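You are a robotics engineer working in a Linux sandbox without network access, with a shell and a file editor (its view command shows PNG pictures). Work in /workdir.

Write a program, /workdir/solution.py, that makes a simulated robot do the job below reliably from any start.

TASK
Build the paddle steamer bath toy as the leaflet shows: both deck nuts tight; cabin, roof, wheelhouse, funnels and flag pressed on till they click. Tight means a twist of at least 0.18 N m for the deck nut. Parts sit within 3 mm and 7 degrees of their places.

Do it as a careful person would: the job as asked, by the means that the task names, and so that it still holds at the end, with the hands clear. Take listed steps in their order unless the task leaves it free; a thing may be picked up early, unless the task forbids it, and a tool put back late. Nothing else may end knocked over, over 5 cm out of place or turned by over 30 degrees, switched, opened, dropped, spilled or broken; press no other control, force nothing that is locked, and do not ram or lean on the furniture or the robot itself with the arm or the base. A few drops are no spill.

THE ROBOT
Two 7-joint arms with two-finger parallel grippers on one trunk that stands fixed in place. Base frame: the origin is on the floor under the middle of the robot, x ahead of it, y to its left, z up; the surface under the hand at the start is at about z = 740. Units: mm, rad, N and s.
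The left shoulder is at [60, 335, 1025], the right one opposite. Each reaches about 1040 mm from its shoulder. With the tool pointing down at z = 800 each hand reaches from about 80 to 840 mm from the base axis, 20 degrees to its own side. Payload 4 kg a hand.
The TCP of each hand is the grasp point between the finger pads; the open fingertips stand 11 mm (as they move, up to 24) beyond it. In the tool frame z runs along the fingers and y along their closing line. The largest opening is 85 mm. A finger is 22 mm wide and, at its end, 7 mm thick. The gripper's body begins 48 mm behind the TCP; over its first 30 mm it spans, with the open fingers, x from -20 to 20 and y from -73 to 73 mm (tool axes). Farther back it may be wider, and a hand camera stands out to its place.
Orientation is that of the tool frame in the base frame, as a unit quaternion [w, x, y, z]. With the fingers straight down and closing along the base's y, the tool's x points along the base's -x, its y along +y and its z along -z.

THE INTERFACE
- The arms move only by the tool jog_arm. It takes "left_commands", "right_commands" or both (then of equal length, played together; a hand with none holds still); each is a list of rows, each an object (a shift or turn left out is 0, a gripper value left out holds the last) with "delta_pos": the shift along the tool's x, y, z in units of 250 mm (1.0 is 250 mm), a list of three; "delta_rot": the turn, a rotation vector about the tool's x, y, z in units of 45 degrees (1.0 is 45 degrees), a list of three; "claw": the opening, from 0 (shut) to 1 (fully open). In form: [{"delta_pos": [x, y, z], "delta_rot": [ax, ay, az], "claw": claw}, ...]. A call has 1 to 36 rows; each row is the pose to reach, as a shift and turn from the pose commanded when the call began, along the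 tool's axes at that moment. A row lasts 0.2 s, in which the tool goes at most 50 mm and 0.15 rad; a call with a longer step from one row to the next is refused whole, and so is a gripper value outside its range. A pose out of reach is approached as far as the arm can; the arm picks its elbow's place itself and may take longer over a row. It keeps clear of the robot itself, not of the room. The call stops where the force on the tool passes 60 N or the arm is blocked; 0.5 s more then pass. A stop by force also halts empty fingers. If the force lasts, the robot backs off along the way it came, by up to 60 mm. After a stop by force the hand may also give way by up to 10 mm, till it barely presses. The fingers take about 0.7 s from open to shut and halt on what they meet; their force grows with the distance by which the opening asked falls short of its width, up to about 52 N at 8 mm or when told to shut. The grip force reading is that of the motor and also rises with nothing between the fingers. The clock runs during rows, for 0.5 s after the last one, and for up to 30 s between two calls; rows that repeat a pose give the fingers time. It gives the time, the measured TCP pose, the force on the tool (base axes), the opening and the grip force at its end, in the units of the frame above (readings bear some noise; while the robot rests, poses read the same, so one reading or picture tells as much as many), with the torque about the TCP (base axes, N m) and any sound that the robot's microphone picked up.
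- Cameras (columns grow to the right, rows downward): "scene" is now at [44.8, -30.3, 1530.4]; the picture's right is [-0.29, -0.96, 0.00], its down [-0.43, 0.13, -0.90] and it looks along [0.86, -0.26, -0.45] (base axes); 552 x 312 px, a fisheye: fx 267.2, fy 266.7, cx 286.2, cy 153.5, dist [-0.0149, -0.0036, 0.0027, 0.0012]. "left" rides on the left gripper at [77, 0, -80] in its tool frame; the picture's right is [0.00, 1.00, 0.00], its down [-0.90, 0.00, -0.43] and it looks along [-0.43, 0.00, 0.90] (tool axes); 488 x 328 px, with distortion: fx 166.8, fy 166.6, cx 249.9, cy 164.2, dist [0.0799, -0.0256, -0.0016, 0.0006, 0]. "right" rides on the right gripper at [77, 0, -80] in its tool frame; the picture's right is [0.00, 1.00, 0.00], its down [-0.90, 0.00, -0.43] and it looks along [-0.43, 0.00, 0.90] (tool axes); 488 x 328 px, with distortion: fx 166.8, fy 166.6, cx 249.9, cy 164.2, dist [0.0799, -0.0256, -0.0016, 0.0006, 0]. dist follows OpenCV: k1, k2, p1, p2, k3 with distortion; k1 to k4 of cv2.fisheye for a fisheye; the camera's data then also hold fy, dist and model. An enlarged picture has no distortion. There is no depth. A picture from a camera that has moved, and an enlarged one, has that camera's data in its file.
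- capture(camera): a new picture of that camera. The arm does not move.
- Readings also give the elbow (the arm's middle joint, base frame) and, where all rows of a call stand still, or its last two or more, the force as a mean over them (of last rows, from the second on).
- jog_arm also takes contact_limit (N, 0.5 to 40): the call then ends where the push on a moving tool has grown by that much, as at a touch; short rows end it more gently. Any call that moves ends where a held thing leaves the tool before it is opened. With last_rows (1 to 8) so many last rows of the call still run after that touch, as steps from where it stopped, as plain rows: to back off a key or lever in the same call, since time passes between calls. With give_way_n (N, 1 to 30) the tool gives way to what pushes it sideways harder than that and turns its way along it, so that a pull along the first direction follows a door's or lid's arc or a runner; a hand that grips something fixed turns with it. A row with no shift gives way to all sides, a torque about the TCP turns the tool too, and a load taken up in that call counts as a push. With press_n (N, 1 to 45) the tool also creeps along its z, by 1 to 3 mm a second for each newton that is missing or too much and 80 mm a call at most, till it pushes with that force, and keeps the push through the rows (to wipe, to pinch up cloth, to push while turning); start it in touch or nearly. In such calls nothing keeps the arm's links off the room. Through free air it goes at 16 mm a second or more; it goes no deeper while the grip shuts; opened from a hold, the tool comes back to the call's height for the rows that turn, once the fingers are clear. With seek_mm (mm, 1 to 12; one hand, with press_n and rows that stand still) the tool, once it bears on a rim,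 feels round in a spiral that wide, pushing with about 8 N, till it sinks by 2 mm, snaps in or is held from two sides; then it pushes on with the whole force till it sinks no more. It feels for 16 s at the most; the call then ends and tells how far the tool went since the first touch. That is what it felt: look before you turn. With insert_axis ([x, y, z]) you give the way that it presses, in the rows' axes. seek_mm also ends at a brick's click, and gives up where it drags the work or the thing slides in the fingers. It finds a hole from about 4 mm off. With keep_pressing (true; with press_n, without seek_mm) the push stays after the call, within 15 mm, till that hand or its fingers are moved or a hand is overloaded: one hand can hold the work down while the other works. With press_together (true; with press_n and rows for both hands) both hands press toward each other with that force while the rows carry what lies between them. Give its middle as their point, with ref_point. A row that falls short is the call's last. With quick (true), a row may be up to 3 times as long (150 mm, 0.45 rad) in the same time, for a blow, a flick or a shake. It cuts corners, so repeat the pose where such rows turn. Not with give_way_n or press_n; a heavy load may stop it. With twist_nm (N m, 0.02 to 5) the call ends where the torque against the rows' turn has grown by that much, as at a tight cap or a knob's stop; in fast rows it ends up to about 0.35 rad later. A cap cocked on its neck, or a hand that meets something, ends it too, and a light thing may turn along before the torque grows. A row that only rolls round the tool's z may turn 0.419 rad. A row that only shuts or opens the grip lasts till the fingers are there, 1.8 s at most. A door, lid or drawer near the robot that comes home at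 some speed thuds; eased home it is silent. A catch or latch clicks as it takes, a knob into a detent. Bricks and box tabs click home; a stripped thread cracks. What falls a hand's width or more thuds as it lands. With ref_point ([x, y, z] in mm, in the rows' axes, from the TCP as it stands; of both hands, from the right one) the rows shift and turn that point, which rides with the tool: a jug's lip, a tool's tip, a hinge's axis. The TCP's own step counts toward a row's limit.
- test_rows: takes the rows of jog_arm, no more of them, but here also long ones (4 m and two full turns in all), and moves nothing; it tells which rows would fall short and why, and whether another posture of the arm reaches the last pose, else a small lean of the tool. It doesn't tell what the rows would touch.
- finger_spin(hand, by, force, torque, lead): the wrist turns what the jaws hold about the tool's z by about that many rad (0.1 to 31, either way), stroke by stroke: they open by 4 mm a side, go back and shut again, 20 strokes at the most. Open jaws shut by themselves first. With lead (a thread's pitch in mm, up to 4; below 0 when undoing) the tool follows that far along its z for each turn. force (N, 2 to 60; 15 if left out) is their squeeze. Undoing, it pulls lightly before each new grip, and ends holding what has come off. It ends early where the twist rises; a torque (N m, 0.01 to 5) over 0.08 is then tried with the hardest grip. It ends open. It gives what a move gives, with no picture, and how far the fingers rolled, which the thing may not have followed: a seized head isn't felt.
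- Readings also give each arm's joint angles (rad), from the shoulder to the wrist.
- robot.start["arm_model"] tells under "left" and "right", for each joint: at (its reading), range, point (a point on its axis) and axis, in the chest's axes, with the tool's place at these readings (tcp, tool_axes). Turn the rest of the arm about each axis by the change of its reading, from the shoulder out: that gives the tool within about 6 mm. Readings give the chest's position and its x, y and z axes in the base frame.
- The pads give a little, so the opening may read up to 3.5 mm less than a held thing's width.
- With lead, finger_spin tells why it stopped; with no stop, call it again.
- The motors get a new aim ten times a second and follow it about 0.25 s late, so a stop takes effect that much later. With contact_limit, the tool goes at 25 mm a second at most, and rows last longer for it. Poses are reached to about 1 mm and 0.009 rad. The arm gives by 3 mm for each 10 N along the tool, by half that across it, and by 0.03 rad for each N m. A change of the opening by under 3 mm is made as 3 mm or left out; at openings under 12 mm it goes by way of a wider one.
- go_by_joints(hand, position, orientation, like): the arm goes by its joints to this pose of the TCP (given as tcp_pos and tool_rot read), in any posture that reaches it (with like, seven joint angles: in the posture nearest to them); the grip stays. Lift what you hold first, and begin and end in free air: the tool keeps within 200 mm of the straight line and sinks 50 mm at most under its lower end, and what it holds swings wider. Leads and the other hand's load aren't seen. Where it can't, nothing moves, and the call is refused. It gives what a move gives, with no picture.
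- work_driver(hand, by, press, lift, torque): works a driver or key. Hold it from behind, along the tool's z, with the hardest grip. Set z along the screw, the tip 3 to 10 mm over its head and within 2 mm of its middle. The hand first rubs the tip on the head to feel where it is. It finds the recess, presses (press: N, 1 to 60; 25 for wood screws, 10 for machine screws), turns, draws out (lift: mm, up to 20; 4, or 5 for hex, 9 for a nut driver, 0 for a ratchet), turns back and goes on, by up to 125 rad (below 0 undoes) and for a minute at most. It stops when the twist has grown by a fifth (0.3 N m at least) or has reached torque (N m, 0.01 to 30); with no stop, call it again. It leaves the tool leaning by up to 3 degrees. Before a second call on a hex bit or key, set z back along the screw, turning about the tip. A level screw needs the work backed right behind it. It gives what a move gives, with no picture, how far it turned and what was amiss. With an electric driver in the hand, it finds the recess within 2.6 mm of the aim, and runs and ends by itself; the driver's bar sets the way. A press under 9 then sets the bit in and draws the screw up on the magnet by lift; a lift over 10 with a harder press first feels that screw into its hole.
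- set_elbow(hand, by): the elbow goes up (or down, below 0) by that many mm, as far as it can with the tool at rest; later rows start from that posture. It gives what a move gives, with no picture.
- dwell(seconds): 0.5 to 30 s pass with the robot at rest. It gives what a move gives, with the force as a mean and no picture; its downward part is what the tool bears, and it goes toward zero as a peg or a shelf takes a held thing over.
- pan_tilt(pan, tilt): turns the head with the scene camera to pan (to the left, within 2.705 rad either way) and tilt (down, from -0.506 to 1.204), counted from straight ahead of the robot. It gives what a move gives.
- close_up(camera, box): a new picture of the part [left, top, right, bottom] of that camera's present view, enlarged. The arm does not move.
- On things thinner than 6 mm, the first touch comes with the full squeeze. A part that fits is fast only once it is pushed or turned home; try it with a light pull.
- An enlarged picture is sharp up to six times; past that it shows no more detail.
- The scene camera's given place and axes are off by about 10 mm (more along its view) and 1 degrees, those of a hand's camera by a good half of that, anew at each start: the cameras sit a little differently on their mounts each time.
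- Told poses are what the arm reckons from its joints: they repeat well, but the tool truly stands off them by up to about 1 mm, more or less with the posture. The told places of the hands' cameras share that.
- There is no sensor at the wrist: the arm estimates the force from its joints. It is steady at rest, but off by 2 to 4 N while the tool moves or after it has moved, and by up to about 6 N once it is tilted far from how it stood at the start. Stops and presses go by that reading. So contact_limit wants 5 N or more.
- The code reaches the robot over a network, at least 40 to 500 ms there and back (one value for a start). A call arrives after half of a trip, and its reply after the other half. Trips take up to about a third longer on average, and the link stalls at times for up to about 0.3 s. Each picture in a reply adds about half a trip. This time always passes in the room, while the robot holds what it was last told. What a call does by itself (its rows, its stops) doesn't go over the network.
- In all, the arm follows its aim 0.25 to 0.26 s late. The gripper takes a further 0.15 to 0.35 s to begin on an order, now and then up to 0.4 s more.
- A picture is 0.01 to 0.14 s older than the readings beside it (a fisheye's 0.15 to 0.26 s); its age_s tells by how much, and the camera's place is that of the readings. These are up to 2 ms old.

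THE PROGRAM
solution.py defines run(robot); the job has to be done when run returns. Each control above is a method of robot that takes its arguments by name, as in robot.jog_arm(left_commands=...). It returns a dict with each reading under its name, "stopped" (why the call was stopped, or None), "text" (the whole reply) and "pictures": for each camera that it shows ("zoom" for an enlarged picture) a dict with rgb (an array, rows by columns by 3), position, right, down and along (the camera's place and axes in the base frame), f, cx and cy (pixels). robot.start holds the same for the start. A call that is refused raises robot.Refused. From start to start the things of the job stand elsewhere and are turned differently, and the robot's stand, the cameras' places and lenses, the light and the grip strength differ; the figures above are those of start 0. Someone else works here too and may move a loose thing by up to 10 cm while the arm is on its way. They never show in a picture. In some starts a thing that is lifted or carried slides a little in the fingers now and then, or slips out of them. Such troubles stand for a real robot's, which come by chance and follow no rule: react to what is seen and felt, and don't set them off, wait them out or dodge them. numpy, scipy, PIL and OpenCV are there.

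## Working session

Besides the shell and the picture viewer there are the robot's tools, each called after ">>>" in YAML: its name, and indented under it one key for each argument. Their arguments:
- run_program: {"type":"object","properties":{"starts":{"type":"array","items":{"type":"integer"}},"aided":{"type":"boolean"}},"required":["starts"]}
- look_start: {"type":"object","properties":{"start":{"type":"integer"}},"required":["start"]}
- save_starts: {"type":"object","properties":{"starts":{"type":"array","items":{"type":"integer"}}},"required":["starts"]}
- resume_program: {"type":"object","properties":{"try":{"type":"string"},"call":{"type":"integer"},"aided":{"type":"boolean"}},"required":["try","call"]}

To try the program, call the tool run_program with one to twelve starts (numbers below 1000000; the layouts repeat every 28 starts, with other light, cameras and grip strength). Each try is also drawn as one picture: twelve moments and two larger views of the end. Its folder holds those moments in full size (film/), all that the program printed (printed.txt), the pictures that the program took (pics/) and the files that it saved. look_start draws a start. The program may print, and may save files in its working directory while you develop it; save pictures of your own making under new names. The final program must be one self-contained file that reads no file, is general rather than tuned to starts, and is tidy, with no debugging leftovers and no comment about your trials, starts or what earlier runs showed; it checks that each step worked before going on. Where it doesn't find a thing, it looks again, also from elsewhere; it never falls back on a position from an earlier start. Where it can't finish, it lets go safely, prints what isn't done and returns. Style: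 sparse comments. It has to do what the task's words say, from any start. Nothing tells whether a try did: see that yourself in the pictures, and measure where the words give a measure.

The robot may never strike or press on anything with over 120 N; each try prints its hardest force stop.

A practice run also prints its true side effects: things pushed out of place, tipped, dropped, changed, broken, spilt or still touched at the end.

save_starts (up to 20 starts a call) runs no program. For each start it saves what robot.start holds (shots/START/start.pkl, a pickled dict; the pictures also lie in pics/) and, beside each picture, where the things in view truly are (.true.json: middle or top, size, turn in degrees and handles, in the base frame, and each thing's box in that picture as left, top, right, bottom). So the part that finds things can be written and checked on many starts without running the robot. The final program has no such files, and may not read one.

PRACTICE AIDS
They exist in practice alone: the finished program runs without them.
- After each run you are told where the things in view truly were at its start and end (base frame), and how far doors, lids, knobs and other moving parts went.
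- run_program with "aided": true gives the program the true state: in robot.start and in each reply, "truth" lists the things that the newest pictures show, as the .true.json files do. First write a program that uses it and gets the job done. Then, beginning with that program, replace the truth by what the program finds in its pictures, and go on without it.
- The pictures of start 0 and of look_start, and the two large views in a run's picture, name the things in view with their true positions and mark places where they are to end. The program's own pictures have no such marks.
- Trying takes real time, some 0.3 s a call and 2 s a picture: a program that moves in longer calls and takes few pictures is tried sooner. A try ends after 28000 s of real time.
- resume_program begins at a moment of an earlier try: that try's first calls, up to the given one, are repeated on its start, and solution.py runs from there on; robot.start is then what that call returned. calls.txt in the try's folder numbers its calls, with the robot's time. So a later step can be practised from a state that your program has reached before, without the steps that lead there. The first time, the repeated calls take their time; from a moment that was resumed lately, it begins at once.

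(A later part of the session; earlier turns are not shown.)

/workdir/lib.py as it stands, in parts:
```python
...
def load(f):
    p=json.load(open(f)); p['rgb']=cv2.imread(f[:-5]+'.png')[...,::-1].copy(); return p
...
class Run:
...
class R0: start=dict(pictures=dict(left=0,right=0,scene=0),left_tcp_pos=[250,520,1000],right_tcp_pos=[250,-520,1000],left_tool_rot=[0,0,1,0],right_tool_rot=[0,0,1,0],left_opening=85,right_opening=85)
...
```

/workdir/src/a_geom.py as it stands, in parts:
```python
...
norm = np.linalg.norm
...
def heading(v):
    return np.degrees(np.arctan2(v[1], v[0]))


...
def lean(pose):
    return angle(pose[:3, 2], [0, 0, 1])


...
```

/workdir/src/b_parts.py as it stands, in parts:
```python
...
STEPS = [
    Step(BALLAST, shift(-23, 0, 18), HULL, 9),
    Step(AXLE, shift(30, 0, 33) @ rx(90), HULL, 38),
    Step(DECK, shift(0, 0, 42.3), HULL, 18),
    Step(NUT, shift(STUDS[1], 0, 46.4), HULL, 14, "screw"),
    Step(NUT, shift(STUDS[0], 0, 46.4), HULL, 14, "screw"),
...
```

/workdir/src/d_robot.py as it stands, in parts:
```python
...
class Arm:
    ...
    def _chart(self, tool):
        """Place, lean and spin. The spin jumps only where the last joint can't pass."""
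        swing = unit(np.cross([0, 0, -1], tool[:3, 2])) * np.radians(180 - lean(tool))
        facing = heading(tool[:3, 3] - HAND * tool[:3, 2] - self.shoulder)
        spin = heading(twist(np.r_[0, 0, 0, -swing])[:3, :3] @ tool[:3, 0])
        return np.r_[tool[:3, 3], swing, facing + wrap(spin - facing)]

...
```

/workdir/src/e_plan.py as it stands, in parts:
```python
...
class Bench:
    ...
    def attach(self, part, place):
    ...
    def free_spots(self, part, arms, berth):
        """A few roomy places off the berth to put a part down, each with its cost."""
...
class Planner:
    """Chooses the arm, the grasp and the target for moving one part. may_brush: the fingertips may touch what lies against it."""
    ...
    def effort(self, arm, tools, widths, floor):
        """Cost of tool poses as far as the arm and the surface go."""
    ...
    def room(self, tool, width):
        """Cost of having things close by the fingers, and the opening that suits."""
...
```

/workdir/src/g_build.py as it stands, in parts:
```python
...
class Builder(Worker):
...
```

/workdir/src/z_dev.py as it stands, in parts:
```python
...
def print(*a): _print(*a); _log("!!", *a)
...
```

```bash
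cd /workdir && cat > t5.py <<'EOF'
from lib import *
r = Run("037_start330"); sts = pickle.load(open(r.run + "/log.pkl", "rb"))["states"]
st = sts[-1]
w = Builder(R0); be = w.bench; be.area = st["area"]
n = 14 - st["left"]
for step in STEPS[:n]: be.attach(next(p for p in be.loose if p.kind is step.kind), step.place)
for p, pose in zip([be.leaflet, be.boat, *be.trays] + be.loose, st["fixed"] + [q for _, q in st["loose"]]): p.pose = pose
for p in [be.leaflet, be.boat, *be.trays] + be.loose: print(p.kind.name, None if p.pose is None else (p.pose[:3,3].round(1), round(heading(p.pose[:3,0])), round(lean(p.pose))))
for s in sts: print(s["left"], [(k, None if q is None else q[:3,3].round()) for k, q in s["loose"] if k in ("funnel","lookout basket","wheelhouse","flag","rudder","mast")])
EOF
python3 t5.py
```

```text
leaflet (array([917. ,  29.3, 739.1]), 4, 5)
boat (array([667.9, 122.9, 740.3]), -123, 0)
green tray (array([ 738.3, -262.1,  739.9]), 1, 2)
grey tray (array([732.4, 398.2, 739.9]), -1, 3)
cabin roof (array([ 754.5, -211.1,  743.8]), -89, 0)
mast (array([ 774.5, -345.1,  743.2]), 0, 1)
rudder (array([ 611.5, -306.9,  751.3]), -86, 89)
funnel (array([ 684.7, -176.9,  744.2]), 1, 1)
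funnel (array([ 739.8, -105. ,  751.6]), -175, 89)
wheelhouse (array([ 844.8, -322.4,  743.5]), 91, 1)
flag (array([ 712.5, -323.9,  750.1]), 149, 90)
lookout basket (array([ 658. , -273.7,  743.9]), -3, 2)
15 [('mast', array([ 775., -345.,  743.])), ('rudder', array([ 611., -307.,  751.])), ('funnel', array([ 686., -175.,  744.])), ('funnel', array([ 741., -104.,  752.])), ('wheelhouse', array([ 840., -317.,  744.])), ('flag', array([ 713., -324.,  750.])), ('lookout basket', array([ 660., -272.,  744.]))]
14 [('mast', array([ 775., -345.,  743.])), ('rudder', array([ 611., -307.,  751.])), ('funnel', array([ 686., -175.,  744.])), ('funnel', array([ 741., -104.,  752.])), ('wheelhouse', array([ 840., -317.,  744.])), ('flag', array([ 713., -324.,  750.])), ('lookout basket', array([ 660., -272.,  744.]))]
13 [('mast', array([ 775., -345.,  743.])), ('rudder', array([ 611., -307.,  751.])), ('funnel', array([ 686., -175.,  744.])), ('funnel', array([ 741., -104.,  752.])), ('wheelhouse', array([ 840., -317.,  744.])), ('flag', array([ 713., -324.,  750.])), ('lookout basket', array([ 660., -272.,  744.]))]
12 [('mast', array([ 775., -345.,  743.])), ('rudder', array([ 611., -307.,  751.])), ('funnel', array([ 686., -175.,  744.])), ('funnel', array([ 741., -104.,  752.])), ('wheelhouse', array([ 840., -317.,  744.])), ('flag', array([ 713., -324.,  750.])), ('lookout basket', array([ 660., -272.,  744.]))]
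11 [('mast', array([ 775., -345.,  743.])), ('rudder', array([ 611., -307.,  751.])), ('funnel', array([ 686., -175.,  744.])), ('funnel', array([ 741., -104.,  752.])), ('wheelhouse', array([ 840., -317.,  744.])), ('flag', array([ 713., -324.,  750.])), ('lookout basket', array([ 660., -272.,  744.]))]
10 [('mast', array([ 775., -345.,  743.])), ('rudder', array([ 611., -307.,  751.])), ('funnel', array([ 686., -175.,  744.])), ('funnel', array([ 740., -105.,  752.])), ('wheelhouse', array([ 840., -317.,  744.])), ('flag', array([ 713., -324.,  750.])), ('lookout basket', array([ 660., -272.,  744.]))]
9 [('mast', array([ 775., -345.,  743.])), ('rudder', array([ 611., -307.,  751.])), ('funnel', array([ 685., -177.,  744.])), ('funnel', array([ 740., -105.,  752.])), ('wheelhouse', array([ 840., -317.,  744.])), ('flag', array([ 713., -324.,  750.])), ('lookout basket', array([ 658., -274.,  744.]))]
8 [('mast', array([ 775., -345.,  743.])), ('rudder', array([ 611., -307.,  751.])), ('funnel', array([ 685., -177.,  744.])), ('funnel', array([ 740., -105.,  752.])), ('wheelhouse', array([ 845., -322.,  744.])), ('flag', array([ 713., -324.,  750.])), ('lookout basket', array([ 658., -274.,  744.]))]
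```

```bash
cd /workdir && cat >> t5.py <<'EOF'
part = be.loose[0]; step = STEPS[6]
pl = Planner(be, w.arms, part)
target = be.boat.pose @ step.place
print("berth", st["berth"][:3,3], heading(st["berth"][:3,0]))
for arm in w.arms:
    puts = target @ pl.tools; c = pl.effort(arm, puts, pl.widths, 740)
    print(arm.name, np.isfinite(c).sum())
    for g in np.argsort(c + pl.costs)[:10]:
        print("  ", (c+pl.costs)[g].round(1), pl.widths[g], arm._chart(puts[g]), pl.room(puts[g], pl.widths[g]))
for spot, cost in be.free_spots(part, w.arms, be.boat.pose): print(spot[:3,3], cost, [norm((spot[:3,3]-a.shoulder)[:2]).round() for a in w.arms])
EOF
python3 t5.py | tail -30; cat src/d_robot.py
```

```text
10 [('mast', array([ 775., -345.,  743.])), ('rudder', array([ 611., -307.,  751.])), ('funnel', array([ 686., -175.,  744.])), ('funnel', array([ 740., -105.,  752.])), ('wheelhouse', array([ 840., -317.,  744.])), ('flag', array([ 713., -324.,  750.])), ('lookout basket', array([ 660., -272.,  744.]))]
9 [('mast', array([ 775., -345.,  743.])), ('rudder', array([ 611., -307.,  751.])), ('funnel', array([ 685., -177.,  744.])), ('funnel', array([ 740., -105.,  752.])), ('wheelhouse', array([ 840., -317.,  744.])), ('flag', array([ 713., -324.,  750.])), ('lookout basket', array([ 658., -274.,  744.]))]
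8 [('mast', array([ 775., -345.,  743.])), ('rudder', array([ 611., -307.,  751.])), ('funnel', array([ 685., -177.,  744.])), ('funnel', array([ 740., -105.,  752.])), ('wheelhouse', array([ 845., -322.,  744.])), ('flag', array([ 713., -324.,  750.])), ('lookout basket', array([ 658., -274.,  744.]))]
berth [664.35 125.39 739.82] -120.21437109366511
left 170
   0.0 52 [ 659.84  110.4   839.34   -0.      0.      0.   -123.05] (np.float64(0.0), np.int64(66))
   0.0 52 [659.84 110.4  839.34  -0.     0.     0.    56.95] (np.float64(0.0), np.int64(66))
   0.2 52 [ 661.34  112.71  839.09   -0.15    0.1     0.   -123.05] (inf, np.int64(52))
   0.2 52 [658.33 108.09 839.1    0.15  -0.09   0.    56.95] (inf, np.int64(52))
   0.4 52 [ 662.8   114.95  838.37   -0.29    0.19    0.   -123.05] (inf, np.int64(52))
   0.5 52 [656.87 105.85 838.39   0.29  -0.19   0.    56.95] (inf, np.int64(52))
   0.5 52 [661.34 112.71 839.09  -0.15   0.1    0.    56.95] (inf, np.int64(52))
   0.5 52 [ 658.33  108.09  839.1     0.15   -0.09    0.   -123.05] (inf, np.int64(52))
   0.7 52 [655.51 103.75 837.22   0.44  -0.28   0.    56.95] (inf, np.int64(52))
   0.9 52 [ 664.16  117.05  837.2    -0.44    0.29    0.   -123.05] (inf, np.int64(52))
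right 110
   0.3 52 [658.33 108.09 839.1    0.15  -0.09   0.    56.95] (inf, np.int64(52))
   0.4 52 [656.87 105.85 838.39   0.29  -0.19   0.    56.95] (inf, np.int64(52))
   0.6 52 [655.51 103.75 837.22   0.44  -0.28   0.    56.95] (inf, np.int64(52))
   1.0 52 [ 658.33  108.09  839.1     0.15   -0.09    0.   -123.05] (inf, np.int64(52))
   1.1 52 [ 656.87  105.85  838.39    0.29   -0.19    0.   -123.05] (inf, np.int64(52))
   1.2 52 [644.7   87.14 839.14   0.15  -0.09   0.    56.95] (inf, np.int64(52))
   1.3 52 [654.27 101.84 835.64   0.58  -0.38   0.    56.95] (inf, np.int64(52))
   1.4 52 [643.24  84.9  838.43   0.29  -0.19   0.    56.95] (inf, np.int64(52))
   1.4 52 [670.51 126.81 838.35   0.29  -0.19   0.    56.95] (inf, np.int64(52))
   1.5 52 [ 655.51  103.75  837.22    0.44   -0.28    0.   -123.05] (inf, np.int64(52))
[674. 430. 744.] 0.551387632340838 [np.float64(622.0), np.float64(977.0)]
[ 674. -450.  740.] 2.167049546850015 [np.float64(993.0), np.float64(626.0)]
[ 754. -230.  744.] 1.8019648682275562 [np.float64(892.0), np.float64(701.0)]
[754. 430. 744.] 0.8885115440643807 [np.float64(701.0), np.float64(1029.0)]


# ---------------------------------------------------------------- the robot

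HAND_CAMERA = shift(77, 0, -80) @ ry(-25.6) @ rz(90)
UPPER_ARM, FOREARM, HAND = 420.8, 314.4, 309.5
JOINT_LIMITS = np.array([3.054, 2.199, 3.054, 2.53, 3.054, 2.042, 3.054])
WIDE_OPEN = 85


class Setback(Exception):
    """Something didn't work out. Looking again and retrying may help."""


class Link:
    """The robot, its latest readings, and the catches it has heard take."""

    def __init__(self, robot):
        self.robot, self.state = robot, dict(robot.start)
        self.clicked, self.catches = False, 0

    def __call__(self, control, **arguments):
        try:
            reply = getattr(self.robot, control)(**arguments)
        except self.robot.Refused as refusal:
            raise Setback(f"{control} was refused: {refusal}") from refusal
        self.state.update(reply)
        sounds = "".join(re.findall("heard:.*", reply["text"]))
        clicks = len(re.findall("snap|click", sounds))
        self.clicked |= clicks > 0
        self.catches += clicks - sounds.count("pop")
        return reply


class Camera:
    def __init__(self, link, name):
        self.link, self.name, self.lens = link, name, link.state["pictures"][name]
        self.mount, self.gains = np.eye(4), np.ones(3)

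    def picture(self, middle, half):
        size = np.array(self.lens["rgb"].shape[1::-1])
        middle = np.clip(middle, half + 0.5, size - half - 0.5)
        return self.link("close_up", camera=self.name, box=np.r_[middle - half, middle + half].tolist())["pictures"]["zoom"]

    def view(self, picture):
        return View(picture, self.mount, self.gains)

    def balance(self, view, points, tint):
        """Sets the colour gains from points that mostly have that tint."""
        colours = sample(view.rgb, view.project(points)[None])[0][view.shows(points)]
        if len(colours) > 20:
            seen = np.median(colours / (colours.mean(1, keepdims=True) + 1e-3), 0)
            self.gains = self.gains * tint / np.clip(seen, 0.8, 1.25)


def spins(axis, angles):
    i, j = (axis + 1) % 3, (axis + 2) % 3
    matrices = np.zeros((*angles.shape, 3, 3))
    matrices[..., axis, axis] = 1
    matrices[..., i, i] = matrices[..., j, j] = np.cos(angles)
    matrices[..., j, i], matrices[..., i, j] = np.sin(angles), -np.sin(angles)
    return matrices


class Arm:
    def __init__(self, link, name):
        self.link, self.name, self.side = link, name, 1 if name == "left" else -1
        self.shoulder = np.array([60, 330 * self.side, 1025])
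        self.parking = shift(290, 590 * self.side, 960) @ rz(30 * self.side) @ rx(180)
        self.camera, self.bracket = Camera(link, name), HAND_CAMERA
        self.part = self.hold = self.way_back = self.other = None
        self.steadying = False

    def read(self, name):
        return np.array(self.link.state[f"{self.name}_{name}"], float)

    @property
    def tool(self):
        return twist(np.r_[self.read("tcp_pos"), Rotation.from_quat(np.roll(self.read("tool_rot"), -1)).as_rotvec()])

    @property
    def opening(self):
        return float(self.read("opening"))

    @property
    def shape(self):
        return gripper(int(np.clip(self.opening, 0, WIDE_OPEN)))

    def postures(self, tools):
        """For each tool pose: how awkward it is (inf when out of reach), and the best joint angles."""
        wrist = tools[:, :3, 3] - HAND * tools[:, :3, 2] - self.shoulder
        span = np.clip(norm(wrist, axis=1, keepdims=True), 200, 734)
        ahead = unit(wrist)
        up = unit([0, 0, 1] - ahead * ahead[:, 2:])
        along = (UPPER_ARM ** 2 - FOREARM ** 2 + span ** 2) / (2 * span)
        swivel = np.radians(np.arange(-20, 71, 15))[:, None, None]
        elbow = ahead * along + np.sqrt(UPPER_ARM ** 2 - along ** 2) * (
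            up * np.cos(swivel) + np.cross(up, ahead) * self.side * np.sin(swivel))
        q1, q2 = np.arctan2(elbow[..., 1], elbow[..., 0]), np.arccos(elbow[..., 2] / UPPER_ARM)
        frame = spins(2, q1) @ spins(1, q2)
        forearm = ((ahead * span - elbow)[..., None, :] @ frame)[..., 0, :]
        q3, q4 = np.arctan2(forearm[..., 1], forearm[..., 0]), np.arccos(forearm[..., 2] / FOREARM)
        rest = np.swapaxes(frame @ spins(2, q3) @ spins(1, q4), -1, -2) @ (tools[:, :3, :3] * [-1, -1, 1])
        q5, q6 = np.arctan2(rest[..., 1, 2], rest[..., 0, 2]), np.arccos(np.clip(rest[..., 2, 2], -1, 1))
        q7 = np.arctan2(rest[..., 2, 1], -rest[..., 2, 0])
        joints = np.stack([-self.side * q1, q2, self.side * q3, q4, self.side * q5, q6, self.side * q7], -1)
        room = JOINT_LIMITS - np.abs(joints)
        cost = (0.7 * (swivel[..., 0] - 0.2) ** 2 + 5 * np.sum(np.maximum(0.6 - room, 0) ** 2, -1) + 0.1 * q5 ** 2
                + 1.5 * ramp(q4, 0.6, 0.2) ** 2 + 1.5 * ramp(q6, 0.5, 0.1))
        cost[(room.min(-1) < 0.12) | (q4 < 0.2)] = np.inf
        return cost.min(0), joints[cost.argmin(0), np.arange(len(tools))]

    def within_reach(self, tool):
        wrist = tool[:3, 3] - HAND * tool[:3, 2] - self.shoulder
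        excess = max(0, norm(wrist[:2]) - np.sqrt(max(731.7 ** 2 - wrist[2] ** 2, 0)))
        return shift(*-excess * unit(wrist[:2])) @ tool

    def drawn_back(self, tool):
        """Pointing down with much the same spin, high up and at an easy distance."""
        facing = heading(tool[:3, 3] - HAND * tool[:3, 2] - self.shoulder)
        return shift(*self.shoulder) @ rz(facing) @ shift(450) @ rz(np.clip(self._chart(tool)[6] - facing, -150, 150)) @ rx(180)

    def _chart(self, tool):
        """Place, lean and spin. The spin jumps only where the last joint can't pass."""
        swing = unit(np.cross([0, 0, -1], tool[:3, 2])) * np.radians(180 - lean(tool))
        facing = heading(tool[:3, 3] - HAND * tool[:3, 2] - self.shoulder)
        spin = heading(twist(np.r_[0, 0, 0, -swing])[:3, :3] @ tool[:3, 0])
        return np.r_[tool[:3, 3], swing, facing + wrap(spin - facing)]

    def spin_to(self, tool):
        return self._chart(tool)[6] - self._chart(self.tool)[6]

    def path(self, *stops, pace=45.0):
        """Rows through the stops, easing into and out of each."""
        poses = []
        for start, end in zip(stops, stops[1:]):
            a, b = self._chart(start), self._chart(end)
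            if alike(start, end, 120, 12):
                b[6] = a[6] + wrap(b[6] - a[6])
            count = int(1.6 * max(norm(b[:3] - a[:3]) / pace, (norm(b[3:6] - a[3:6]) + np.radians(abs(b[6] - a[6]))) / 0.148)) + 1
            for share in (1 - np.cos(np.arange(1, count + 1) * np.pi / count)) / 2:
                c = a + (b - a) * share
                poses.append(twist(c) @ rz(c[6]) @ rx(180))
        return poses

    def _rows(self, origin, poses, opening=None):
        claw = {} if opening is None else {"claw": float(np.clip(opening / WIDE_OPEN, 0, 1))}
        changes = [untwist(inv(origin) @ pose) for pose in poses]
        for before, change in zip(changes, changes[1:]):
            if norm((change - before)[3:]) > np.pi:
                change[3:] -= 2 * np.pi * unit(change[3:])
        return {f"{self.name}_commands": [
            {"delta_pos": (c[:3] / 250).tolist(), "delta_rot": (c[3:] * 4 / np.pi).tolist(), **claw} for c in changes]}

    def can_follow(self, poses):
        poses = poses[::-(1 + len(poses) // 36)][::-1]
        return "fall short" not in self.link("test_rows", **self._rows(self.tool, poses))["text"]

    def jog(self, poses, opening=None, **options):
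        """Moves through the poses and tells why it stopped early, if it did."""
        origin = self.tool
        for i in range(0, len(poses), 36):
            stopped = self.link("jog_arm", **self._rows(origin, poses[i:i + 36], opening), **options)["stopped"]
            if stopped:
                return stopped
            origin = poses[i:i + 36][-1]
        return None

    def glide(self, *stops, pace=45.0):
        stopped = self.jog(self.path(self.tool, *stops, pace=pace) + [stops[-1]] * 2)
        if stopped or norm(self.read("wrist_force")) > 13:
            raise Setback(f"the {self.name} arm {stopped or 'has met something'}")

    def rise(self, by):
        self.ease_off()
        self.glide(shift(z=by) @ self.tool, pace=20)

    def feel(self, way, force):
        """Moves along way till it meets that much force, and tells how far it got."""
        start, count = self.tool, int(min(norm(way) / 2.5, 33)) + 1
        self.jog([shift(*np.multiply(way, min(i, count) / count)) @ start for i in range(1, count + 2)], contact_limit=force)
        return (self.tool - start)[:3, 3] @ unit(np.array(way, float))

    def _pressing_way(self):
        """Down, and a little towards the shoulder, since the arm gives outwards under load."""
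        return unit(np.r_[0.2 * unit((self.shoulder - self.tool[:3, 3])[:2]), -1])

    def press(self, force, **options):
        way = [0, 0, -1] if "seek_mm" in options else self._pressing_way()
        self.jog([self.tool] * 10, press_n=force, insert_axis=(way @ self.tool[:3, :3]).tolist(), **options)

    def deepen(self, force):
        """Changes the push by about that much."""
        self.jog([shift(*0.65 * force * share * self._pressing_way()) @ self.tool for share in (0.3, 0.7, 1, 1)])

    def ease_off(self):
        for _ in range(3):
            if self.read("wrist_force")[2] > 7:
                self.deepen(-self.read("wrist_force")[2])

    def grip(self, opening):
        self.jog([self.tool] * 2, opening)
        return self.opening

    def wind_back(self):
        """Rolls the wrist to where it has half a turn ahead of it."""
        self.jog([self.tool @ rz(a) for a in np.linspace(0, -90 - self.side * np.degrees(self.read("joint angles")[6]), 13)])

    def swing_to(self, tool, detours=2):
        try:
            self.link("go_by_joints", hand=self.name, position=tool[:3, 3].tolist(), like=self.postures(tool[None])[1][0].tolist(),
                      orientation=np.roll(Rotation.from_matrix(tool[:3, :3]).as_quat(), 1).tolist())
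        except Setback:
            if not detours:
                raise
            way = self.path(self.tool, tool)
            for stop in (self.within_reach(shift(z=50) @ way[len(way) // 2]), tool):
                self.swing_to(stop, detours - 1)

    def measure_bracket(self, views):
        """Finds the camera's told place on the hand. Spun views tell it apart from the small offset in the tool's readings."""
        axes = np.vstack([np.c_[view.tool[:3, :3], np.eye(3, 2)] for view in views])
        gaps = np.concatenate([(view.tool - view.reading)[:3, 3] - [0, 0, 0.5] for view in views])
        self.bracket = shift(*np.linalg.lstsq(axes, gaps, rcond=None)[0][:3]) @ self.bracket

    def look(self, points, margin=8.0):
        """A view that frames the points."""
        lens = self.camera.lens
        local = apply(inv(self.tool @ self.bracket @ self.camera.mount), points)
        local = np.vstack([local + [s * margin, s * margin, 0] for s in (1, -1)])
        flat = np.clip(local[:, :2] / np.maximum(local[:, 2:], 1), [-1.35, -0.95], [1.35, 0.95])
        matrix = np.array([[lens["f"], 0, lens["cx"]], [0, lens["fy"], lens["cy"]], [0, 0, 1]])
        pixels = cv2.projectPoints(level(flat, 1), np.zeros(3), np.zeros(3), matrix, np.array(lens["dist"], float))[0][:, 0]
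        size = np.array(lens["rgb"].shape[1::-1])
        half = size / 2 * np.clip(np.max(np.ptp(pixels, axis=0) / size), 1 / 6, 0.99)
        view = self.camera.view(self.camera.picture((pixels.min(0) + pixels.max(0)) / 2, half))
        view.tool, view.reading = view.told @ inv(self.bracket), self.tool
        view.blockers = [(self.shape, view.tool), (self.other.shape, self.other.tool)]
        return view
```

```bash
cd /workdir && ls runs/037_start330 runs/037_start330/film; grep -n "plan\|sight" runs/037_start330/log.txt | sed -n 1,70p | cut -c1-170
```

```text
runs/037_start330:
calls.txt
film
film.png
log.pkl
log.txt
pics
printed.txt
solution.py

runs/037_start330/film:
00_0s.png
01_48s.png
02_99s.png
03_157s.png
04_222s.png
05_318s.png
06_531s.png
07_738s.png
08_981s.png
09_1149s.png
10_1348s.png
11_1561s.png
41:#39 plan hull left True 7.42 4 18 18 [720.1 22.7 785.5 0.17 -0.15 0.00 7.54] [624.5 143.6 785.5 -0.23 -0.04 -0.00 -120.7]
43:#40 sight 0.84 0.90 [0.16 0.39 0.06 0.02 0.07 -0.05 0.15] <710.4 65.7 740.1 r 0.0 0.1 8.2>
44:#40 plan hull left True 7.04 4 18 18 [720.3 23.1 785.5 0.17 -0.15 0.00 7.49] [624.5 143.6 785.5 -0.23 -0.04 -0.00 -120.7]
59:#44 sight 0.87 0.89 [-0.17 0.97 -0.18 -0.04 -0.02 -0.01 0.08] <664.4 125.4 739.8 h -120.2 0.0 113.8>
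62:#44 plan ballast block left True 1.31 36 50 41.0 [647.8 321.1 777.5 -0.01 0.01 0.00 -8.01] [675.9 145.3 778.5 -0.00 -0.00 -0.00 -120.2]
66:#51 plan ballast block left True 1.25 36 50 41.0 [646.1 349.3 777.1 0.00 0.00 0.00 -8.30] [675.9 145.3 778.5 -0.00 -0.00 -0.00 -120.2]
70:#58 plan ballast block left True 1.25 36 50 41.0 [645.6 349.5 776.9 -0.00 -0.00 -0.00 -8.02] [675.9 145.3 778.5 -0.00 -0.00 -0.00 -120.2]
79:#61 sight 0.92 0.43 [-0.03 0.29 0.28 -0.15 0.07 -0.05 0.07] <664.3 125.6 740.3 h -120.3 0.2 65.6>
95:#68 sight 0.85 0.63 [-0.36 -0.95 0.23 -0.12 0.08 -0.10 0.05] <663.9 124.9 740.2 h -120.3 0.1 57.3>
101:#71 plan paddle wheel axle left True 2.86 16 30 21.0 [771.8 331.5 786.2 -0.01 -0.15 -0.00 -2.75] [644.9 97.5 786.8 0.13 -0.28 0.00 -31.6]
105:#76 plan paddle wheel axle left True 2.49 16 30 21.0 [766.6 332.4 787.3 -0.01 -0.17 -0.00 -2.98] [644.9 97.5 786.8 0.13 -0.28 0.00 -31.6]
114:#79 sight 0.69 0.73 [-0.11 -0.26 0.44 0.02 0.05 0.01 0.03] <663.8 125.0 740.4 h -120.3 0.1 -21.3>
135:#89 sight 0.75 0.89 [0.24 0.07 0.47 0.01 0.03 -0.02 0.06] <664.0 125.1 740.5 h -120.3 0.0 -15.2>
141:#92 plan deck left True 0.24 44 58 58 [744.2 447.6 770.7 -0.01 0.02 0.00 -2.49] [656.3 112.1 810.1 0.00 0.00 0.00 -120.3]
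145:#97 plan deck left True -0.29 44 58 58 [743.3 445.6 771.4 -0.00 0.00 0.00 -3.02] [656.3 112.1 810.1 0.00 0.00 0.00 -120.3]
154:#100 sight 0.95 0.41 [-0.50 -0.65 0.05 -0.09 0.05 0.03 0.05] <663.3 124.4 740.0 h -120.3 0.1 61.6>
170:#107 sight 0.81 0.11 [0.84 0.53 -0.34 -0.05 0.03 -0.12 -0.57] <664.2 124.9 739.6 h -120.4 0.1 57.7>
176:#110 plan deck nut right True 0.01 27 41 41 [638.6 -84.8 767.5 -0.00 -0.00 -0.00 -73.6] [612.5 37.0 813.7 -0.00 0.00 0.00 59.7]
181:#115 plan deck nut right True -0.39 27 41 41 [635.7 -86.4 767.8 0.00 0.00 0.00 -74.3] [612.5 37.0 813.7 -0.00 0.00 0.00 59.7]
190:#118 sight 0.81 0.43 [-0.92 -2.29 0.10 0.01 0.07 0.47 0.12] <663.0 122.8 740.1 h -119.9 0.1 -4.6>
206:#125 sight 0.85 0.47 [-0.22 -0.28 -0.05 0.03 0.03 0.08 0.16] <663.2 122.8 740.0 h -119.9 0.0 -43.9>
211:#128 plan spot to press on left True 0.01 0 14 14 [718.4 218.2 833.7 -0.00 0.00 -0.00 0.00] [718.4 218.2 833.7 -0.00 0.00 -0.00 0.00]
214:#129 sight 0.59 0.75 [-0.68 2.17 0.31 -0.18 0.10 -0.47 0.16] <662.3 124.1 740.3 h -120.4 0.2 60.5>
215:#129 plan spot to press on left True -0.39 0 14 14 [718.6 220.0 833.6 -0.00 0.00 -0.00 -0.00] [718.6 220.0 833.6 -0.00 0.00 -0.00 -0.00]
221:#129 plan deck nut right True 0.02 27 41 41 [611.0 37.2 822.1 -0.00 0.00 0.00 44.3] [611.0 37.2 822.1 -0.00 0.00 0.00 44.3]
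223:#130 sight 0.88 0.49 [1.12 -1.14 -0.09 0.04 0.07 0.40 0.07] <663.4 123.1 739.9 h -120.0 0.1 -30.1>
227:#133 plan deck nut right True -0.39 27 41 41 [612.2 34.3 821.4 -0.00 -0.00 -0.00 45.0] [612.2 34.3 821.4 -0.00 -0.00 -0.00 30.0]
277:#134 sight 0.83 0.51 [0.21 1.32 0.28 0.05 -0.03 -0.57 0.03] <663.3 123.6 740.3 h -120.6 0.1 -117.4>
283:#137 plan deck nut left True 2.43 27 41 41 [635.3 -216.7 770.2 -0.16 -0.32 -0.00 -26.6] [694.4 180.3 813.1 0.25 -0.25 0.00 44.6]
288:#144 plan deck nut left True 2.00 27 41 41 [633.7 -218.2 770.8 -0.17 -0.30 -0.00 -30.2] [694.4 180.3 813.1 0.25 -0.25 0.00 44.6]
297:#147 sight 0.85 0.36 [-0.55 1.92 -0.16 -0.22 0.03 -0.73 -0.39] <662.5 124.9 739.8 h -121.1 0.2 82.5>
318:#157 sight 0.73 0.62 [0.32 0.26 -0.31 -0.07 0.06 0.13 -0.03] <662.4 124.1 739.7 h -120.9 0.1 47.2>
323:#160 plan spot to press on right True 1.87 0 14 14 [609.7 36.4 835.1 0.35 0.00 0.00 -90.0] [609.7 36.4 835.1 0.35 0.00 0.00 -90.0]
326:#161 sight 0.60 0.77 [0.70 0.67 0.15 -0.10 0.08 0.76 0.03] <662.7 124.2 740.1 h -120.2 0.1 53.1>
327:#161 plan spot to press on right True 1.51 0 14 14 [611.5 36.5 835.7 0.35 0.00 0.00 -90.0] [611.5 36.5 835.7 0.35 0.00 0.00 -90.0]
333:#161 plan deck nut left True 0.18 27 41 41 [699.1 186.8 817.1 0.00 0.02 0.00 -149.5] [699.1 186.8 817.1 0.00 0.02 0.00 -149.5]
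336:#162 sight 0.76 0.57 [0.31 0.12 0.24 -0.11 0.01 -0.74 -0.17] <663.1 124.3 740.2 h -120.9 0.1 81.8>
340:#165 plan deck nut left True -0.39 27 41 41 [700.3 186.3 821.5 -0.00 -0.00 -0.00 -150.0] [700.3 186.3 821.5 -0.00 -0.00 -0.00 -150.0]
390:#166 sight 0.78 0.68 [3.43 -1.23 0.55 -0.19 0.29 -2.64 -0.24] <666.9 123.0 740.5 h -123.5 0.3 32.8>
396:#169 plan cabin right False 13.12 57.7 71.7 71.7 [830.6 -205.7 774.7 0.01 -0.36 0.00 89.8] [738.7 -450.0 771.0 -0.00 -0.35 -0.00 90.0]
402:#175 plan cabin right False 12.84 57.7 71.7 71.7 [832.9 -209.9 774.8 0.01 -0.35 0.00 91.0] [738.7 -450.0 771.0 -0.00 -0.35 -0.00 90.0]
419:#182 plan cabin right True 1.42 52 66.0 61.0 [744.4 -447.0 770.1 -0.17 -0.00 -0.00 -89.8] [657.4 108.6 817.4 0.14 -0.09 0.00 56.4]
424:#189 plan cabin right True 1.02 52 66.0 61.0 [744.5 -446.1 770.5 -0.17 -0.00 -0.00 -89.9] [657.4 108.6 817.4 0.14 -0.09 0.00 56.4]
434:#192 sight 0.74 0.40 [0.73 -0.83 0.09 -0.10 -0.04 0.45 -0.21] <667.6 122.1 740.1 h -123.2 0.1 109.7>
474:#211 sight 0.79 0.82 [0.68 0.36 0.29 -0.04 0.04 0.26 -0.17] <668.2 122.5 740.3 h -122.8 0.1 48.3>
479:#214 plan spot to press on left True 0.01 0 14 14 [660.0 109.5 856.4 -0.00 0.00 -0.00 -0.00] [660.0 109.5 856.4 -0.00 0.00 -0.00 -0.00]
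482:#215 sight 0.77 0.76 [-0.59 0.51 0.11 -0.05 0.12 -0.28 -0.13] <667.5 122.9 740.1 h -123.2 0.1 22.0>
483:#215 plan spot to press on left True -0.39 0 14 14 [659.5 110.0 856.2 -0.00 0.00 -0.00 -0.00] [659.5 110.0 856.2 -0.00 0.00 -0.00 -0.00]
494:#216 sight 0.71 0.66 [0.42 -0.04 0.27 -0.06 0.06 0.08 -0.15] <667.9 122.8 740.3 h -123.1 0.1 43.8>
500:#219 plan cabin roof right False 24.9 52 66 66 [754.5 -211.3 765.7 0.01 0.00 0.00 90.8] [754.0 -230.0 765.9 -0.00 0.00 0.00 135.0]
505:#226 plan cabin roof right False 25.1 52 66 66 [765.2 -210.0 765.6 0.00 -0.00 0.00 90.3] [744.0 -450.0 761.9 0.00 -0.00 0.00 -45.0]
523:#234 plan cabin roof right False 24.5 52 66 66 [743.4 -449.3 761.4 -0.00 -0.00 -0.00 -45.1] [744.0 -450.0 761.9 0.00 0.00 0.00 45.0]
527:#239 plan cabin roof right False 24.5 52 66 66 [743.5 -449.3 761.4 -0.00 -0.00 -0.00 -45.1] [744.0 -450.0 761.9 0.00 0.00 0.00 45.0]
544:#247 plan cabin roof right False 24.6 52 66 66 [744.0 -449.6 761.8 0.00 -0.00 0.00 45.3] [744.0 -450.0 761.9 0.00 0.00 0.00 45.0]
548:#252 plan cabin roof right False 24.6 52 66 66 [744.2 -449.5 761.7 0.00 -0.00 0.00 45.3] [744.0 -450.0 761.9 -0.00 -0.00 -0.00 -90.0]
565:#261 plan cabin roof right False 24.5 52 66 66 [744.8 -450.5 762.0 -0.00 0.00 0.00 -90.3] [744.0 -450.0 761.9 0.00 0.00 0.00 90.0]
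569:#267 plan cabin roof right False 24.5 52 66 66 [744.9 -450.5 761.9 -0.00 0.00 0.00 -90.4] [744.0 -450.0 761.9 0.00 -0.00 0.00 -45.0]
588:#275 plan cabin roof right False 24.5 52 66 66 [743.3 -449.7 761.2 -0.00 -0.00 -0.00 -44.7] [744.0 -450.0 761.9 -0.00 -0.00 -0.00 -135.0]
592:#280 plan cabin roof right False 24.5 52 66 66 [743.2 -449.7 761.4 -0.00 -0.00 -0.00 -44.7] [744.0 -450.0 761.9 0.00 -0.00 0.00 -45.0]
609:#288 plan cabin roof right False 24.5 52 66 66 [744.0 -449.5 761.2 -0.00 -0.00 -0.00 -44.7] [744.0 -450.0 761.9 0.00 0.00 0.00 90.0]
613:#293 plan cabin roof right False 24.5 52 66 66 [744.2 -449.9 761.5 -0.00 -0.00 -0.00 -44.7] [744.0 -450.0 761.9 -0.00 -0.00 -0.00 -135.0]
630:#301 plan cabin roof right False 24.5 52 66 66 [744.2 -448.9 761.4 -0.00 0.00 0.00 -135.2] [744.0 -450.0 761.9 0.00 0.00 0.00 45.0]
634:#308 plan cabin roof right False 24.5 52 66 66 [744.2 -449.1 761.4 -0.00 0.00 0.00 -135.3] [744.0 -450.0 761.9 0.00 -0.00 0.00 -45.0]
651:#316 plan cabin roof right False 24.4 52 66 66 [744.1 -450.0 761.4 -0.00 -0.00 -0.00 -44.8] [744.0 -450.0 761.9 -0.00 -0.00 -0.00 -135.0]
655:#322 plan cabin roof right False 24.5 52 66 66 [743.9 -450.0 761.2 -0.00 -0.00 -0.00 -44.7] [744.0 -450.0 761.9 -0.00 -0.00 -0.00 -135.0]
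674:#332 plan cabin roof right False 24.5 52 66 66 [744.1 -449.0 761.4 -0.00 0.00 0.00 -135.2] [744.0 -450.0 761.9 -0.00 -0.00 -0.00 -90.0]
678:#339 plan cabin roof right False 24.5 52 66 66 [744.1 -448.9 761.3 -0.00 0.00 0.00 -135.2] [744.0 -450.0 761.9 0.00 0.00 0.00 90.0]
696:#346 plan cabin roof right False 24.5 52 66 66 [744.2 -448.7 761.7 0.00 0.00 0.00 90.5] [674.0 -450.0 761.9 -0.00 -0.00 -0.00 -90.0]
700:#350 plan cabin roof right False 24.5 52 66 66 [744.4 -448.6 761.8 0.00 0.00 0.00 90.5] [674.0 -450.0 761.9 -0.00 -0.00 -0.00 -90.0]
718:#359 plan cabin roof right False 24.5 52 66 66 [673.4 -449.4 761.6 -0.00 0.00 0.00 -90.0] [744.0 -450.0 761.9 0.00 0.00 0.00 45.0]
```

```bash
cd /workdir; ls *.py; grep -l true_bench *.py; cat ed.py; cat build.py
```

```text
an1.py
build.py
cal1.py
cal2.py
cal3.py
cal4.py
dr.py
ed.py
lib.py
mos.py
pf.py
rect.py
rs.py
shapes.py
showlog.py
solution.py
st.py
t1.py
t2.py
t3.py
t4.py
t5.py
t6.py
t7.py
t_area.py
t_col.py
t_crop.py
t_d2.py
t_dbg.py
t_fallen.py
t_hold.py
t_map.py
t_map2.py
t_mem.py
t_plan.py
t_refit.py
t_survey.py
t_z.py
tab.py
vf.py
zs.py
lib.py
t_crop.py
t_dbg.py
t_map.py
t_mem.py
t_plan.py
def sub(p,*pairs):
    import glob
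    p=glob.glob('/workdir/src/'+p+'_*.py')[0] if len(p)==1 else p
    s=open(p).read()
    for a,b in zip(pairs[::2],pairs[1::2]):
        if isinstance(a,tuple):
            i=s.index(a[0]); j=s.index(a[1],i+1) if a[1] else len(s); s=s[:i]+b+s[j:]
        else:
            assert a in s,(p,a)
            s=s.replace(a,b)
    open(p,'w').write(s)
import glob,sys,re
dev=len(sys.argv)<2 or sys.argv[1]!='final'
s=''.join(open(f).read() for f in sorted(glob.glob('/workdir/src/[a-y]_*.py')))
if dev:
    for f in sys.argv[1:]: s+='\n'+open(f).read()
    s+=open('/workdir/src/z_dev.py').read()
else: s=re.sub(r'.*# DEV\n','',s)
open('/workdir/solution.py','w').write(s); compile(s,'solution.py','exec'); print(len(s.split('\n')),'lines')
```

```bash
cd /workdir && sed -n 1,226p src/a_geom.py
```

```text
"""Builds the paddle steamer bath toy with two arms.

Every part has a model made of convex solids. The models serve to find the parts in the
pictures, to measure them on the table and in the fingers, and to plan clear grasps.
"""
import collections
import functools
import itertools
import re

import cv2
import numpy as np
from scipy.optimize import least_squares
from scipy.spatial import ConvexHull, KDTree
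from scipy.spatial.transform import Rotation

inv = np.linalg.inv
norm = np.linalg.norm


# ---------------------------------------------------------------- poses

def shift(x=0.0, y=0.0, z=0.0):
    pose = np.eye(4)
    pose[:3, 3] = x, y, z
    return pose


def twist(vector):
    """Pose from three shifts (mm) and a rotation vector (rad)."""
    pose = shift(*vector[:3])
    pose[:3, :3] = cv2.Rodrigues(np.array(vector[3:6], float))[0]
    return pose


def untwist(pose):
    return np.r_[pose[:3, 3], Rotation.from_matrix(pose[:3, :3]).as_rotvec()]


def rx(degrees):
    return twist([0, 0, 0, np.radians(degrees), 0, 0])


def ry(degrees):
    return twist([0, 0, 0, 0, np.radians(degrees), 0])


def rz(degrees):
    return twist([0, 0, 0, 0, 0, np.radians(degrees)])


def apply(pose, points):
    return np.asarray(points, float) @ pose[:3, :3].T + pose[:3, 3]


def unit(v):
    return v / np.maximum(norm(v, axis=-1, keepdims=True), 1e-12)


def wrap(degrees):
    return (degrees + 180) % 360 - 180


def heading(v):
    return np.degrees(np.arctan2(v[1], v[0]))


def angle(a, b):
    return np.degrees(np.arccos(np.clip(np.dot(a, b), -1, 1)))


def lean(pose):
    return angle(pose[:3, 2], [0, 0, 1])


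def turn_between(a, b):
    return np.degrees(np.arccos(np.clip((np.sum(a[:3, :3] * b[:3, :3]) - 1) / 2, -1, 1)))


def about(point, pose):
    return shift(*point) @ pose @ inv(shift(*point))


def alike(a, b, mm, degrees):
    return norm((a - b)[:3, 3]) < mm and turn_between(a, b) < degrees


def ramp(x, low, high):
    return np.clip((x - low) / (high - low), 0, 1)


# ---------------------------------------------------------------- models

def grid(*axes):
    return np.array(list(itertools.product(*axes)), float)


def box(x0, x1, y0, y1, z0, z1):
    return grid((x0, x1), (y0, y1), (z0, z1))


def ring(radius, z, x=0.0, y=0.0, sides=28):
    a = np.arange(sides) * 2 * np.pi / sides
    return np.c_[x + radius * np.cos(a), y + radius * np.sin(a), np.full(sides, float(z))]


def lathe(profile, x=0.0, y=0.0):
    return np.vstack([ring(radius, z, x, y) for radius, z in profile])


def rod(radius, z0, z1, x=0.0, y=0.0):
    return lathe([(radius, z0), (radius, z1)], x, y)


def level(outline, z):
    return np.c_[outline, np.full(len(outline), float(z))]


class Model:
    """Convex solids, each (colour, corners), and marks, each (colour, loop).

    A mark is the rim of a hole or a patch. It runs anticlockwise as seen from outside,
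    and its colour is the one around it. A solid without a colour is not looked for in pictures.
    """

    def __init__(self, solids, marks=(), spacing=2.0, rounding=0.0):
        self.solids, self.marks = solids, marks
        self.rounding = np.broadcast_to(rounding, len(solids))
        self.corners = np.vstack([points for _, points in solids])
        hulls = [ConvexHull(points) for _, points in solids]
        planes = [h.equations[np.unique(h.equations.round(4) + 0.0, axis=0, return_index=True)[1]] for h in hulls]
        self.planes = np.vstack(planes)
        self.first = np.cumsum([0] + [len(p) for p in planes[:-1]])
        self.centre, self.half = (self.corners.min(0) + self.corners.max(0)) / 2, np.ptp(self.corners, axis=0) / 2
        self.radius = norm(self.corners - self.centre, axis=1).max()
        self._sample_edges(hulls, spacing)
        self.cloud = self._sample_faces(hulls, max(3.0, spacing))

    def _sample_edges(self, hulls, spacing):
        edges = []
        for (colour, points), hull, rounding in zip(self.solids, hulls, self.rounding):
            normals = hull.equations[:, :3]
            for i, k in zip(*np.nonzero(hull.neighbors > np.arange(len(normals))[:, None])):
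                j = hull.neighbors[i, k]
                if normals[i] @ normals[j] < 0.9995:
                    edges.append((*points[np.delete(hull.simplices[i], k)], normals[i], normals[j], colour, False, rounding))
        for colour, loop in self.marks:
            normal = unit(np.cross(loop[1] - loop[0], loop[2] - loop[1]))
            for a, b in zip(loop, np.roll(loop, -1, 0)):
                edges.append((a, b, normal, unit(np.cross(normal, b - a)), colour, True, 0))
        a, b, n1, n2, colour, mark, rounding = map(np.array, zip(*edges))
        count = np.maximum(1, np.round(norm(b - a, axis=1) / spacing)).astype(int)
        i = np.repeat(np.arange(len(a)), count)
        points = a[i] + (b - a)[i] * np.concatenate([(np.arange(n) + 0.5) / n for n in count])[:, None]
        exposed = np.ones(len(i), bool)
        for n, other in ((n1[i], n2[i]), (n2[i], n1[i])):
            inward = unit(n * np.sum(n * other, 1, keepdims=True) - other)
            exposed &= self.distance(points + 0.3 * inward + 0.05 * n) > 0.01
        keep = (exposed | mark[i]) & np.array([c is not None for c in colour])[i]
        i = i[keep]
        self.points, self.tangents, self.lengths = points[keep], unit(b - a)[i], (norm(b - a, axis=1) / count)[i]
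        self.n1, self.n2, self.colours, self.is_mark = n1[i], n2[i], colour[i], mark[i]
        cosines = np.sum(self.n1 * self.n2, 1, keepdims=True)
        self.sharp, self.fillets = cosines[:, 0] < 0.6, rounding[i, None]
        self.cores = self.points - self.fillets * (self.n1 + self.n2) / np.maximum(1 + cosines, 0.5)

    def _sample_faces(self, hulls, spacing):
        cloud = [self.corners]
        for hull in hulls:
            for a, b, c in hull.points[hull.simplices]:
                u, v = np.meshgrid(np.linspace(0, 1, 2 + int(norm(b - a) / spacing)),
                                   np.linspace(0, 1, 2 + int(norm(c - a) / spacing)))
                inside = u + v <= 1.001
                cloud.append(a + np.outer(u[inside], b - a) + np.outer(v[inside], c - a))
        cloud = np.vstack(cloud)
        return cloud[np.unique(np.round(cloud / spacing), axis=0, return_index=True)[1]]

    def distance(self, points):
        """Lower bound of each point's distance from the model, below zero inside it."""
        heights = (batch @ self.planes[:, :3].T + self.planes[:, 3] for batch in np.array_split(points, 1 + len(points) // 500))
        return np.concatenate([np.maximum.reduceat(h, self.first, axis=1).min(1) for h in heights])

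    def clearance(self, pose, cloud, enough):
        local = (cloud - pose[:3, 3]) @ pose[:3, :3]
        near = local[(np.abs(local - self.centre) < self.half + enough).all(1)]
        return min(enough, self.distance(near).min()) if len(near) else enough

    def hides(self, points, eye, grow=-0.03):
        if len(points) > 500:
            eye = np.broadcast_to(eye, points.shape)
            return np.concatenate([self.hides(points[i:i + 500], eye[i:i + 500], grow) for i in range(0, len(points), 500)])
        heights = points @ self.planes[:, :3].T + self.planes[:, 3] - grow
        rates = (eye - points) @ self.planes[:, :3].T + 1e-9
        t = -heights / rates
        enter = np.maximum.reduceat(np.where(rates < 0, t, 0), self.first, axis=1)
        leave = np.minimum.reduceat(np.where(rates > 0, t, 1), self.first, axis=1)
        return (np.maximum(enter, 0) < np.minimum(leave, 1)).any(1)

    def edges_seen(self, eye, most=1500):
        """Indices of the edge samples seen from eye, and which of them are outlines."""
        sight = unit(eye - self.points)
        d1, d2 = np.sum(sight * self.n1, 1), np.sum(sight * self.n2, 1)
        outline = (d1 * d2 < 0) & ~self.is_mark
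        crease = np.where(self.is_mark, d1 > 0.15, self.sharp & (np.minimum(d1, d2) > 0.15))
        i = np.nonzero(outline | crease)[0]
        i = i[::1 + len(i) // most]
        i = i[~self.hides(self.points[i], eye)]
        return i, outline[i] | self.is_mark[i]


def tip(opening):
    """How far the fingertips stand beyond the TCP."""
    return np.sqrt(57 ** 2 - (opening / 2 - 6) ** 2) - 33


@functools.lru_cache(None)
def gripper(opening):
    y, z = opening / 2, tip(opening)
    finger = [box(-11, 11, y, y + 7, z - 37.5, z), box(-9, 9, y + 1, y + 13.5, z - 42, z - 6),
              box(-14, 14, y + 1, y + 32, z - 62, z - 42),
              np.vstack([box(-14, 14, y + 18, y + 32, z - 55, z - 43), box(-14, 14, 48 + y / 5, 64 + y / 5, -85, -62)]),
              np.vstack([box(-20, 20, y + 1, y + 15, z - 48, z - 36), box(-20, 20, 5, 22, -80, -70)])]
    body = [np.vstack([box(-20, 20, -25, 25, -80, -62), box(-24, 24, -44, 44, -100, -82)]), rod(40, -140, -93),
            rod(47, -350, -138), box(-58, -33, -22, 22, -122, -77), box(35, 102, -17, 17, -120, -82),
            box(35, 88, -48, 48, -168, -133)]
    return Model([(None, p) for p in finger + [p * [1, -1, 1] for p in finger] + body], spacing=12)
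```

```bash
cd /workdir && cat t_plan.py; grep -h "CHECKPOINT 0" -B1 runs/0{28,29,32,37}_start*/log.txt | grep sight | sed 's/.*\] //' | sort -k2 -n | awk '{printf "%s %s %s; ", $1,$2,$5}'
```

```text
from lib import *
for k in map(int,sys.argv[1:]):
    w=true_bench(k)
    if os.environ.get('FLIP'):
        for p in w.bench.loose:
            if p.kind in (FLAG,RUDDER) and lean(p.pose)>45: p.pose=p.kind.settled(about(p.centre,rz(180))@p.pose@about(p.kind.model.centre,rx(180)),w.bench.floor(p.centre))
    pass; b=w.bench; out=[]; t0=time.time()
    try:
        B=b.berths(*w.arms)
        for p in b.in_the_way(B[0][0]): m=Planner(b,w.arms,p).off(B[0][0]); p.pose=m.target; out.append('clear '+p.kind.name)
        m=Planner(b,w.arms,b.boat).towards([x for x in B if not b.in_the_way(x[0])]); b.boat.pose=m.target; out.append('hull %.1f'%m.cost)
    except (Setback,AttributeError) as e: out.append('HULL FAIL')
    for step in STEPS:
        part=next(p for p in b.loose if p.kind is step.kind); s=''
        try:
            for n in range(4):
                seat=b.boat.pose@step.place
                m=Planner(b,w.arms,part).towards([(seat, 0)] + [(seat @ a, 2 + turn_between(a, np.eye(4)) / 180) for a in step.askew])
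                s+=' %s%.0f(%.0f>%.0f)'%(m.arm.name[0],m.cost,180-lean(part.pose@m.grasp.tool),180-lean(m.target@m.grasp.tool)); part.pose=m.target
                if m.final: break
            else: s+=' LOOP'
        except (Setback,AttributeError): s+=' FAIL'
        if n or m.cost>7.5 or 'FAIL' in s: out.append(step.kind.name.split()[-1][:6]+s)
        try:
            def touch(arms,pt,keep=()):
                sp=Part(SPOT); sp.pose=shift(*apply(b.boat.pose,pt))@shift(z=8); m=Planner(b,arms,sp,keep_off=keep).straight_to(sp.pose); t=180-lean(sp.pose@m.grasp.tool)
                if m.cost>2.5: out.append('touch %s %.0f/%.1f'%(step.kind.name[-5:],t,m.cost))
            if step.askew:
                m=Planner(b,w.arms,part,45).straight_to(seat); t=180-lean(seat@m.grasp.tool)
                if t>1: out.append('right %.0f'%t)
            if step.fastening=='click': touch(w.arms,apply(step.place,[0,0,step.kind.model.corners[:,2].max()]))
            if step.fastening=='screw':
                far=[MAST_X,0,62] if step.place[0,3]>0 else [102,0,62]; h=w.arms[0 if apply(b.boat.pose,far)[1]>part.centre[1] else 1]
                touch([h],far,[lathe([(r, z) for r in (60, 100, 140) for z in range(80, 400, 15)]) + part.centre]); Planner(b,[h.other],part,4).straight_to(part.pose)
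        except (Setback,AttributeError) as e: out.append('AFTER FAIL '+step.kind.name)
        b.attach(part,step.place)
    print(k,'%.0fs'%(time.time()-t0),' | '.join(out),flush=True)
<552.8 -57.8 -89.8; <589.1 -50.2 -105.4; <589.4 -47.1 -105.1; <597.3 -28.3 -89.8; <627.2 -10.9 -75.4; <604.9 -9.9 -120.0; <627.0 -9.3 -75.4; <618.1 -8.7 -120.2; <624.9 -3.7 -75.4; <609.0 -1.4 -120.2; <609.6 2.4 -119.6; <613.0 6.8 -119.9; <580.4 16.5 -90.4; <612.7 16.9 -120.3; <612.9 18.7 -120.2; <627.9 20.7 -74.9; <627.4 21.1 -74.2; <609.5 30.3 -119.8; <611.6 30.9 -119.8; <615.8 60.6 -119.8; <610.1 71.9 -119.8; <628.5 74.9 -120.1; <614.8 78.0 -119.7; <613.1 92.5 -120.1; <609.9 93.7 -119.7; <664.4 125.4 -120.2; <582.8 127.0 -105.1; <580.2 130.7 -105.1; <582.7 131.6 -105.2; <584.5 133.7 -105.4; <612.3 160.2 -119.9; <612.5 160.2 -119.7; 
```

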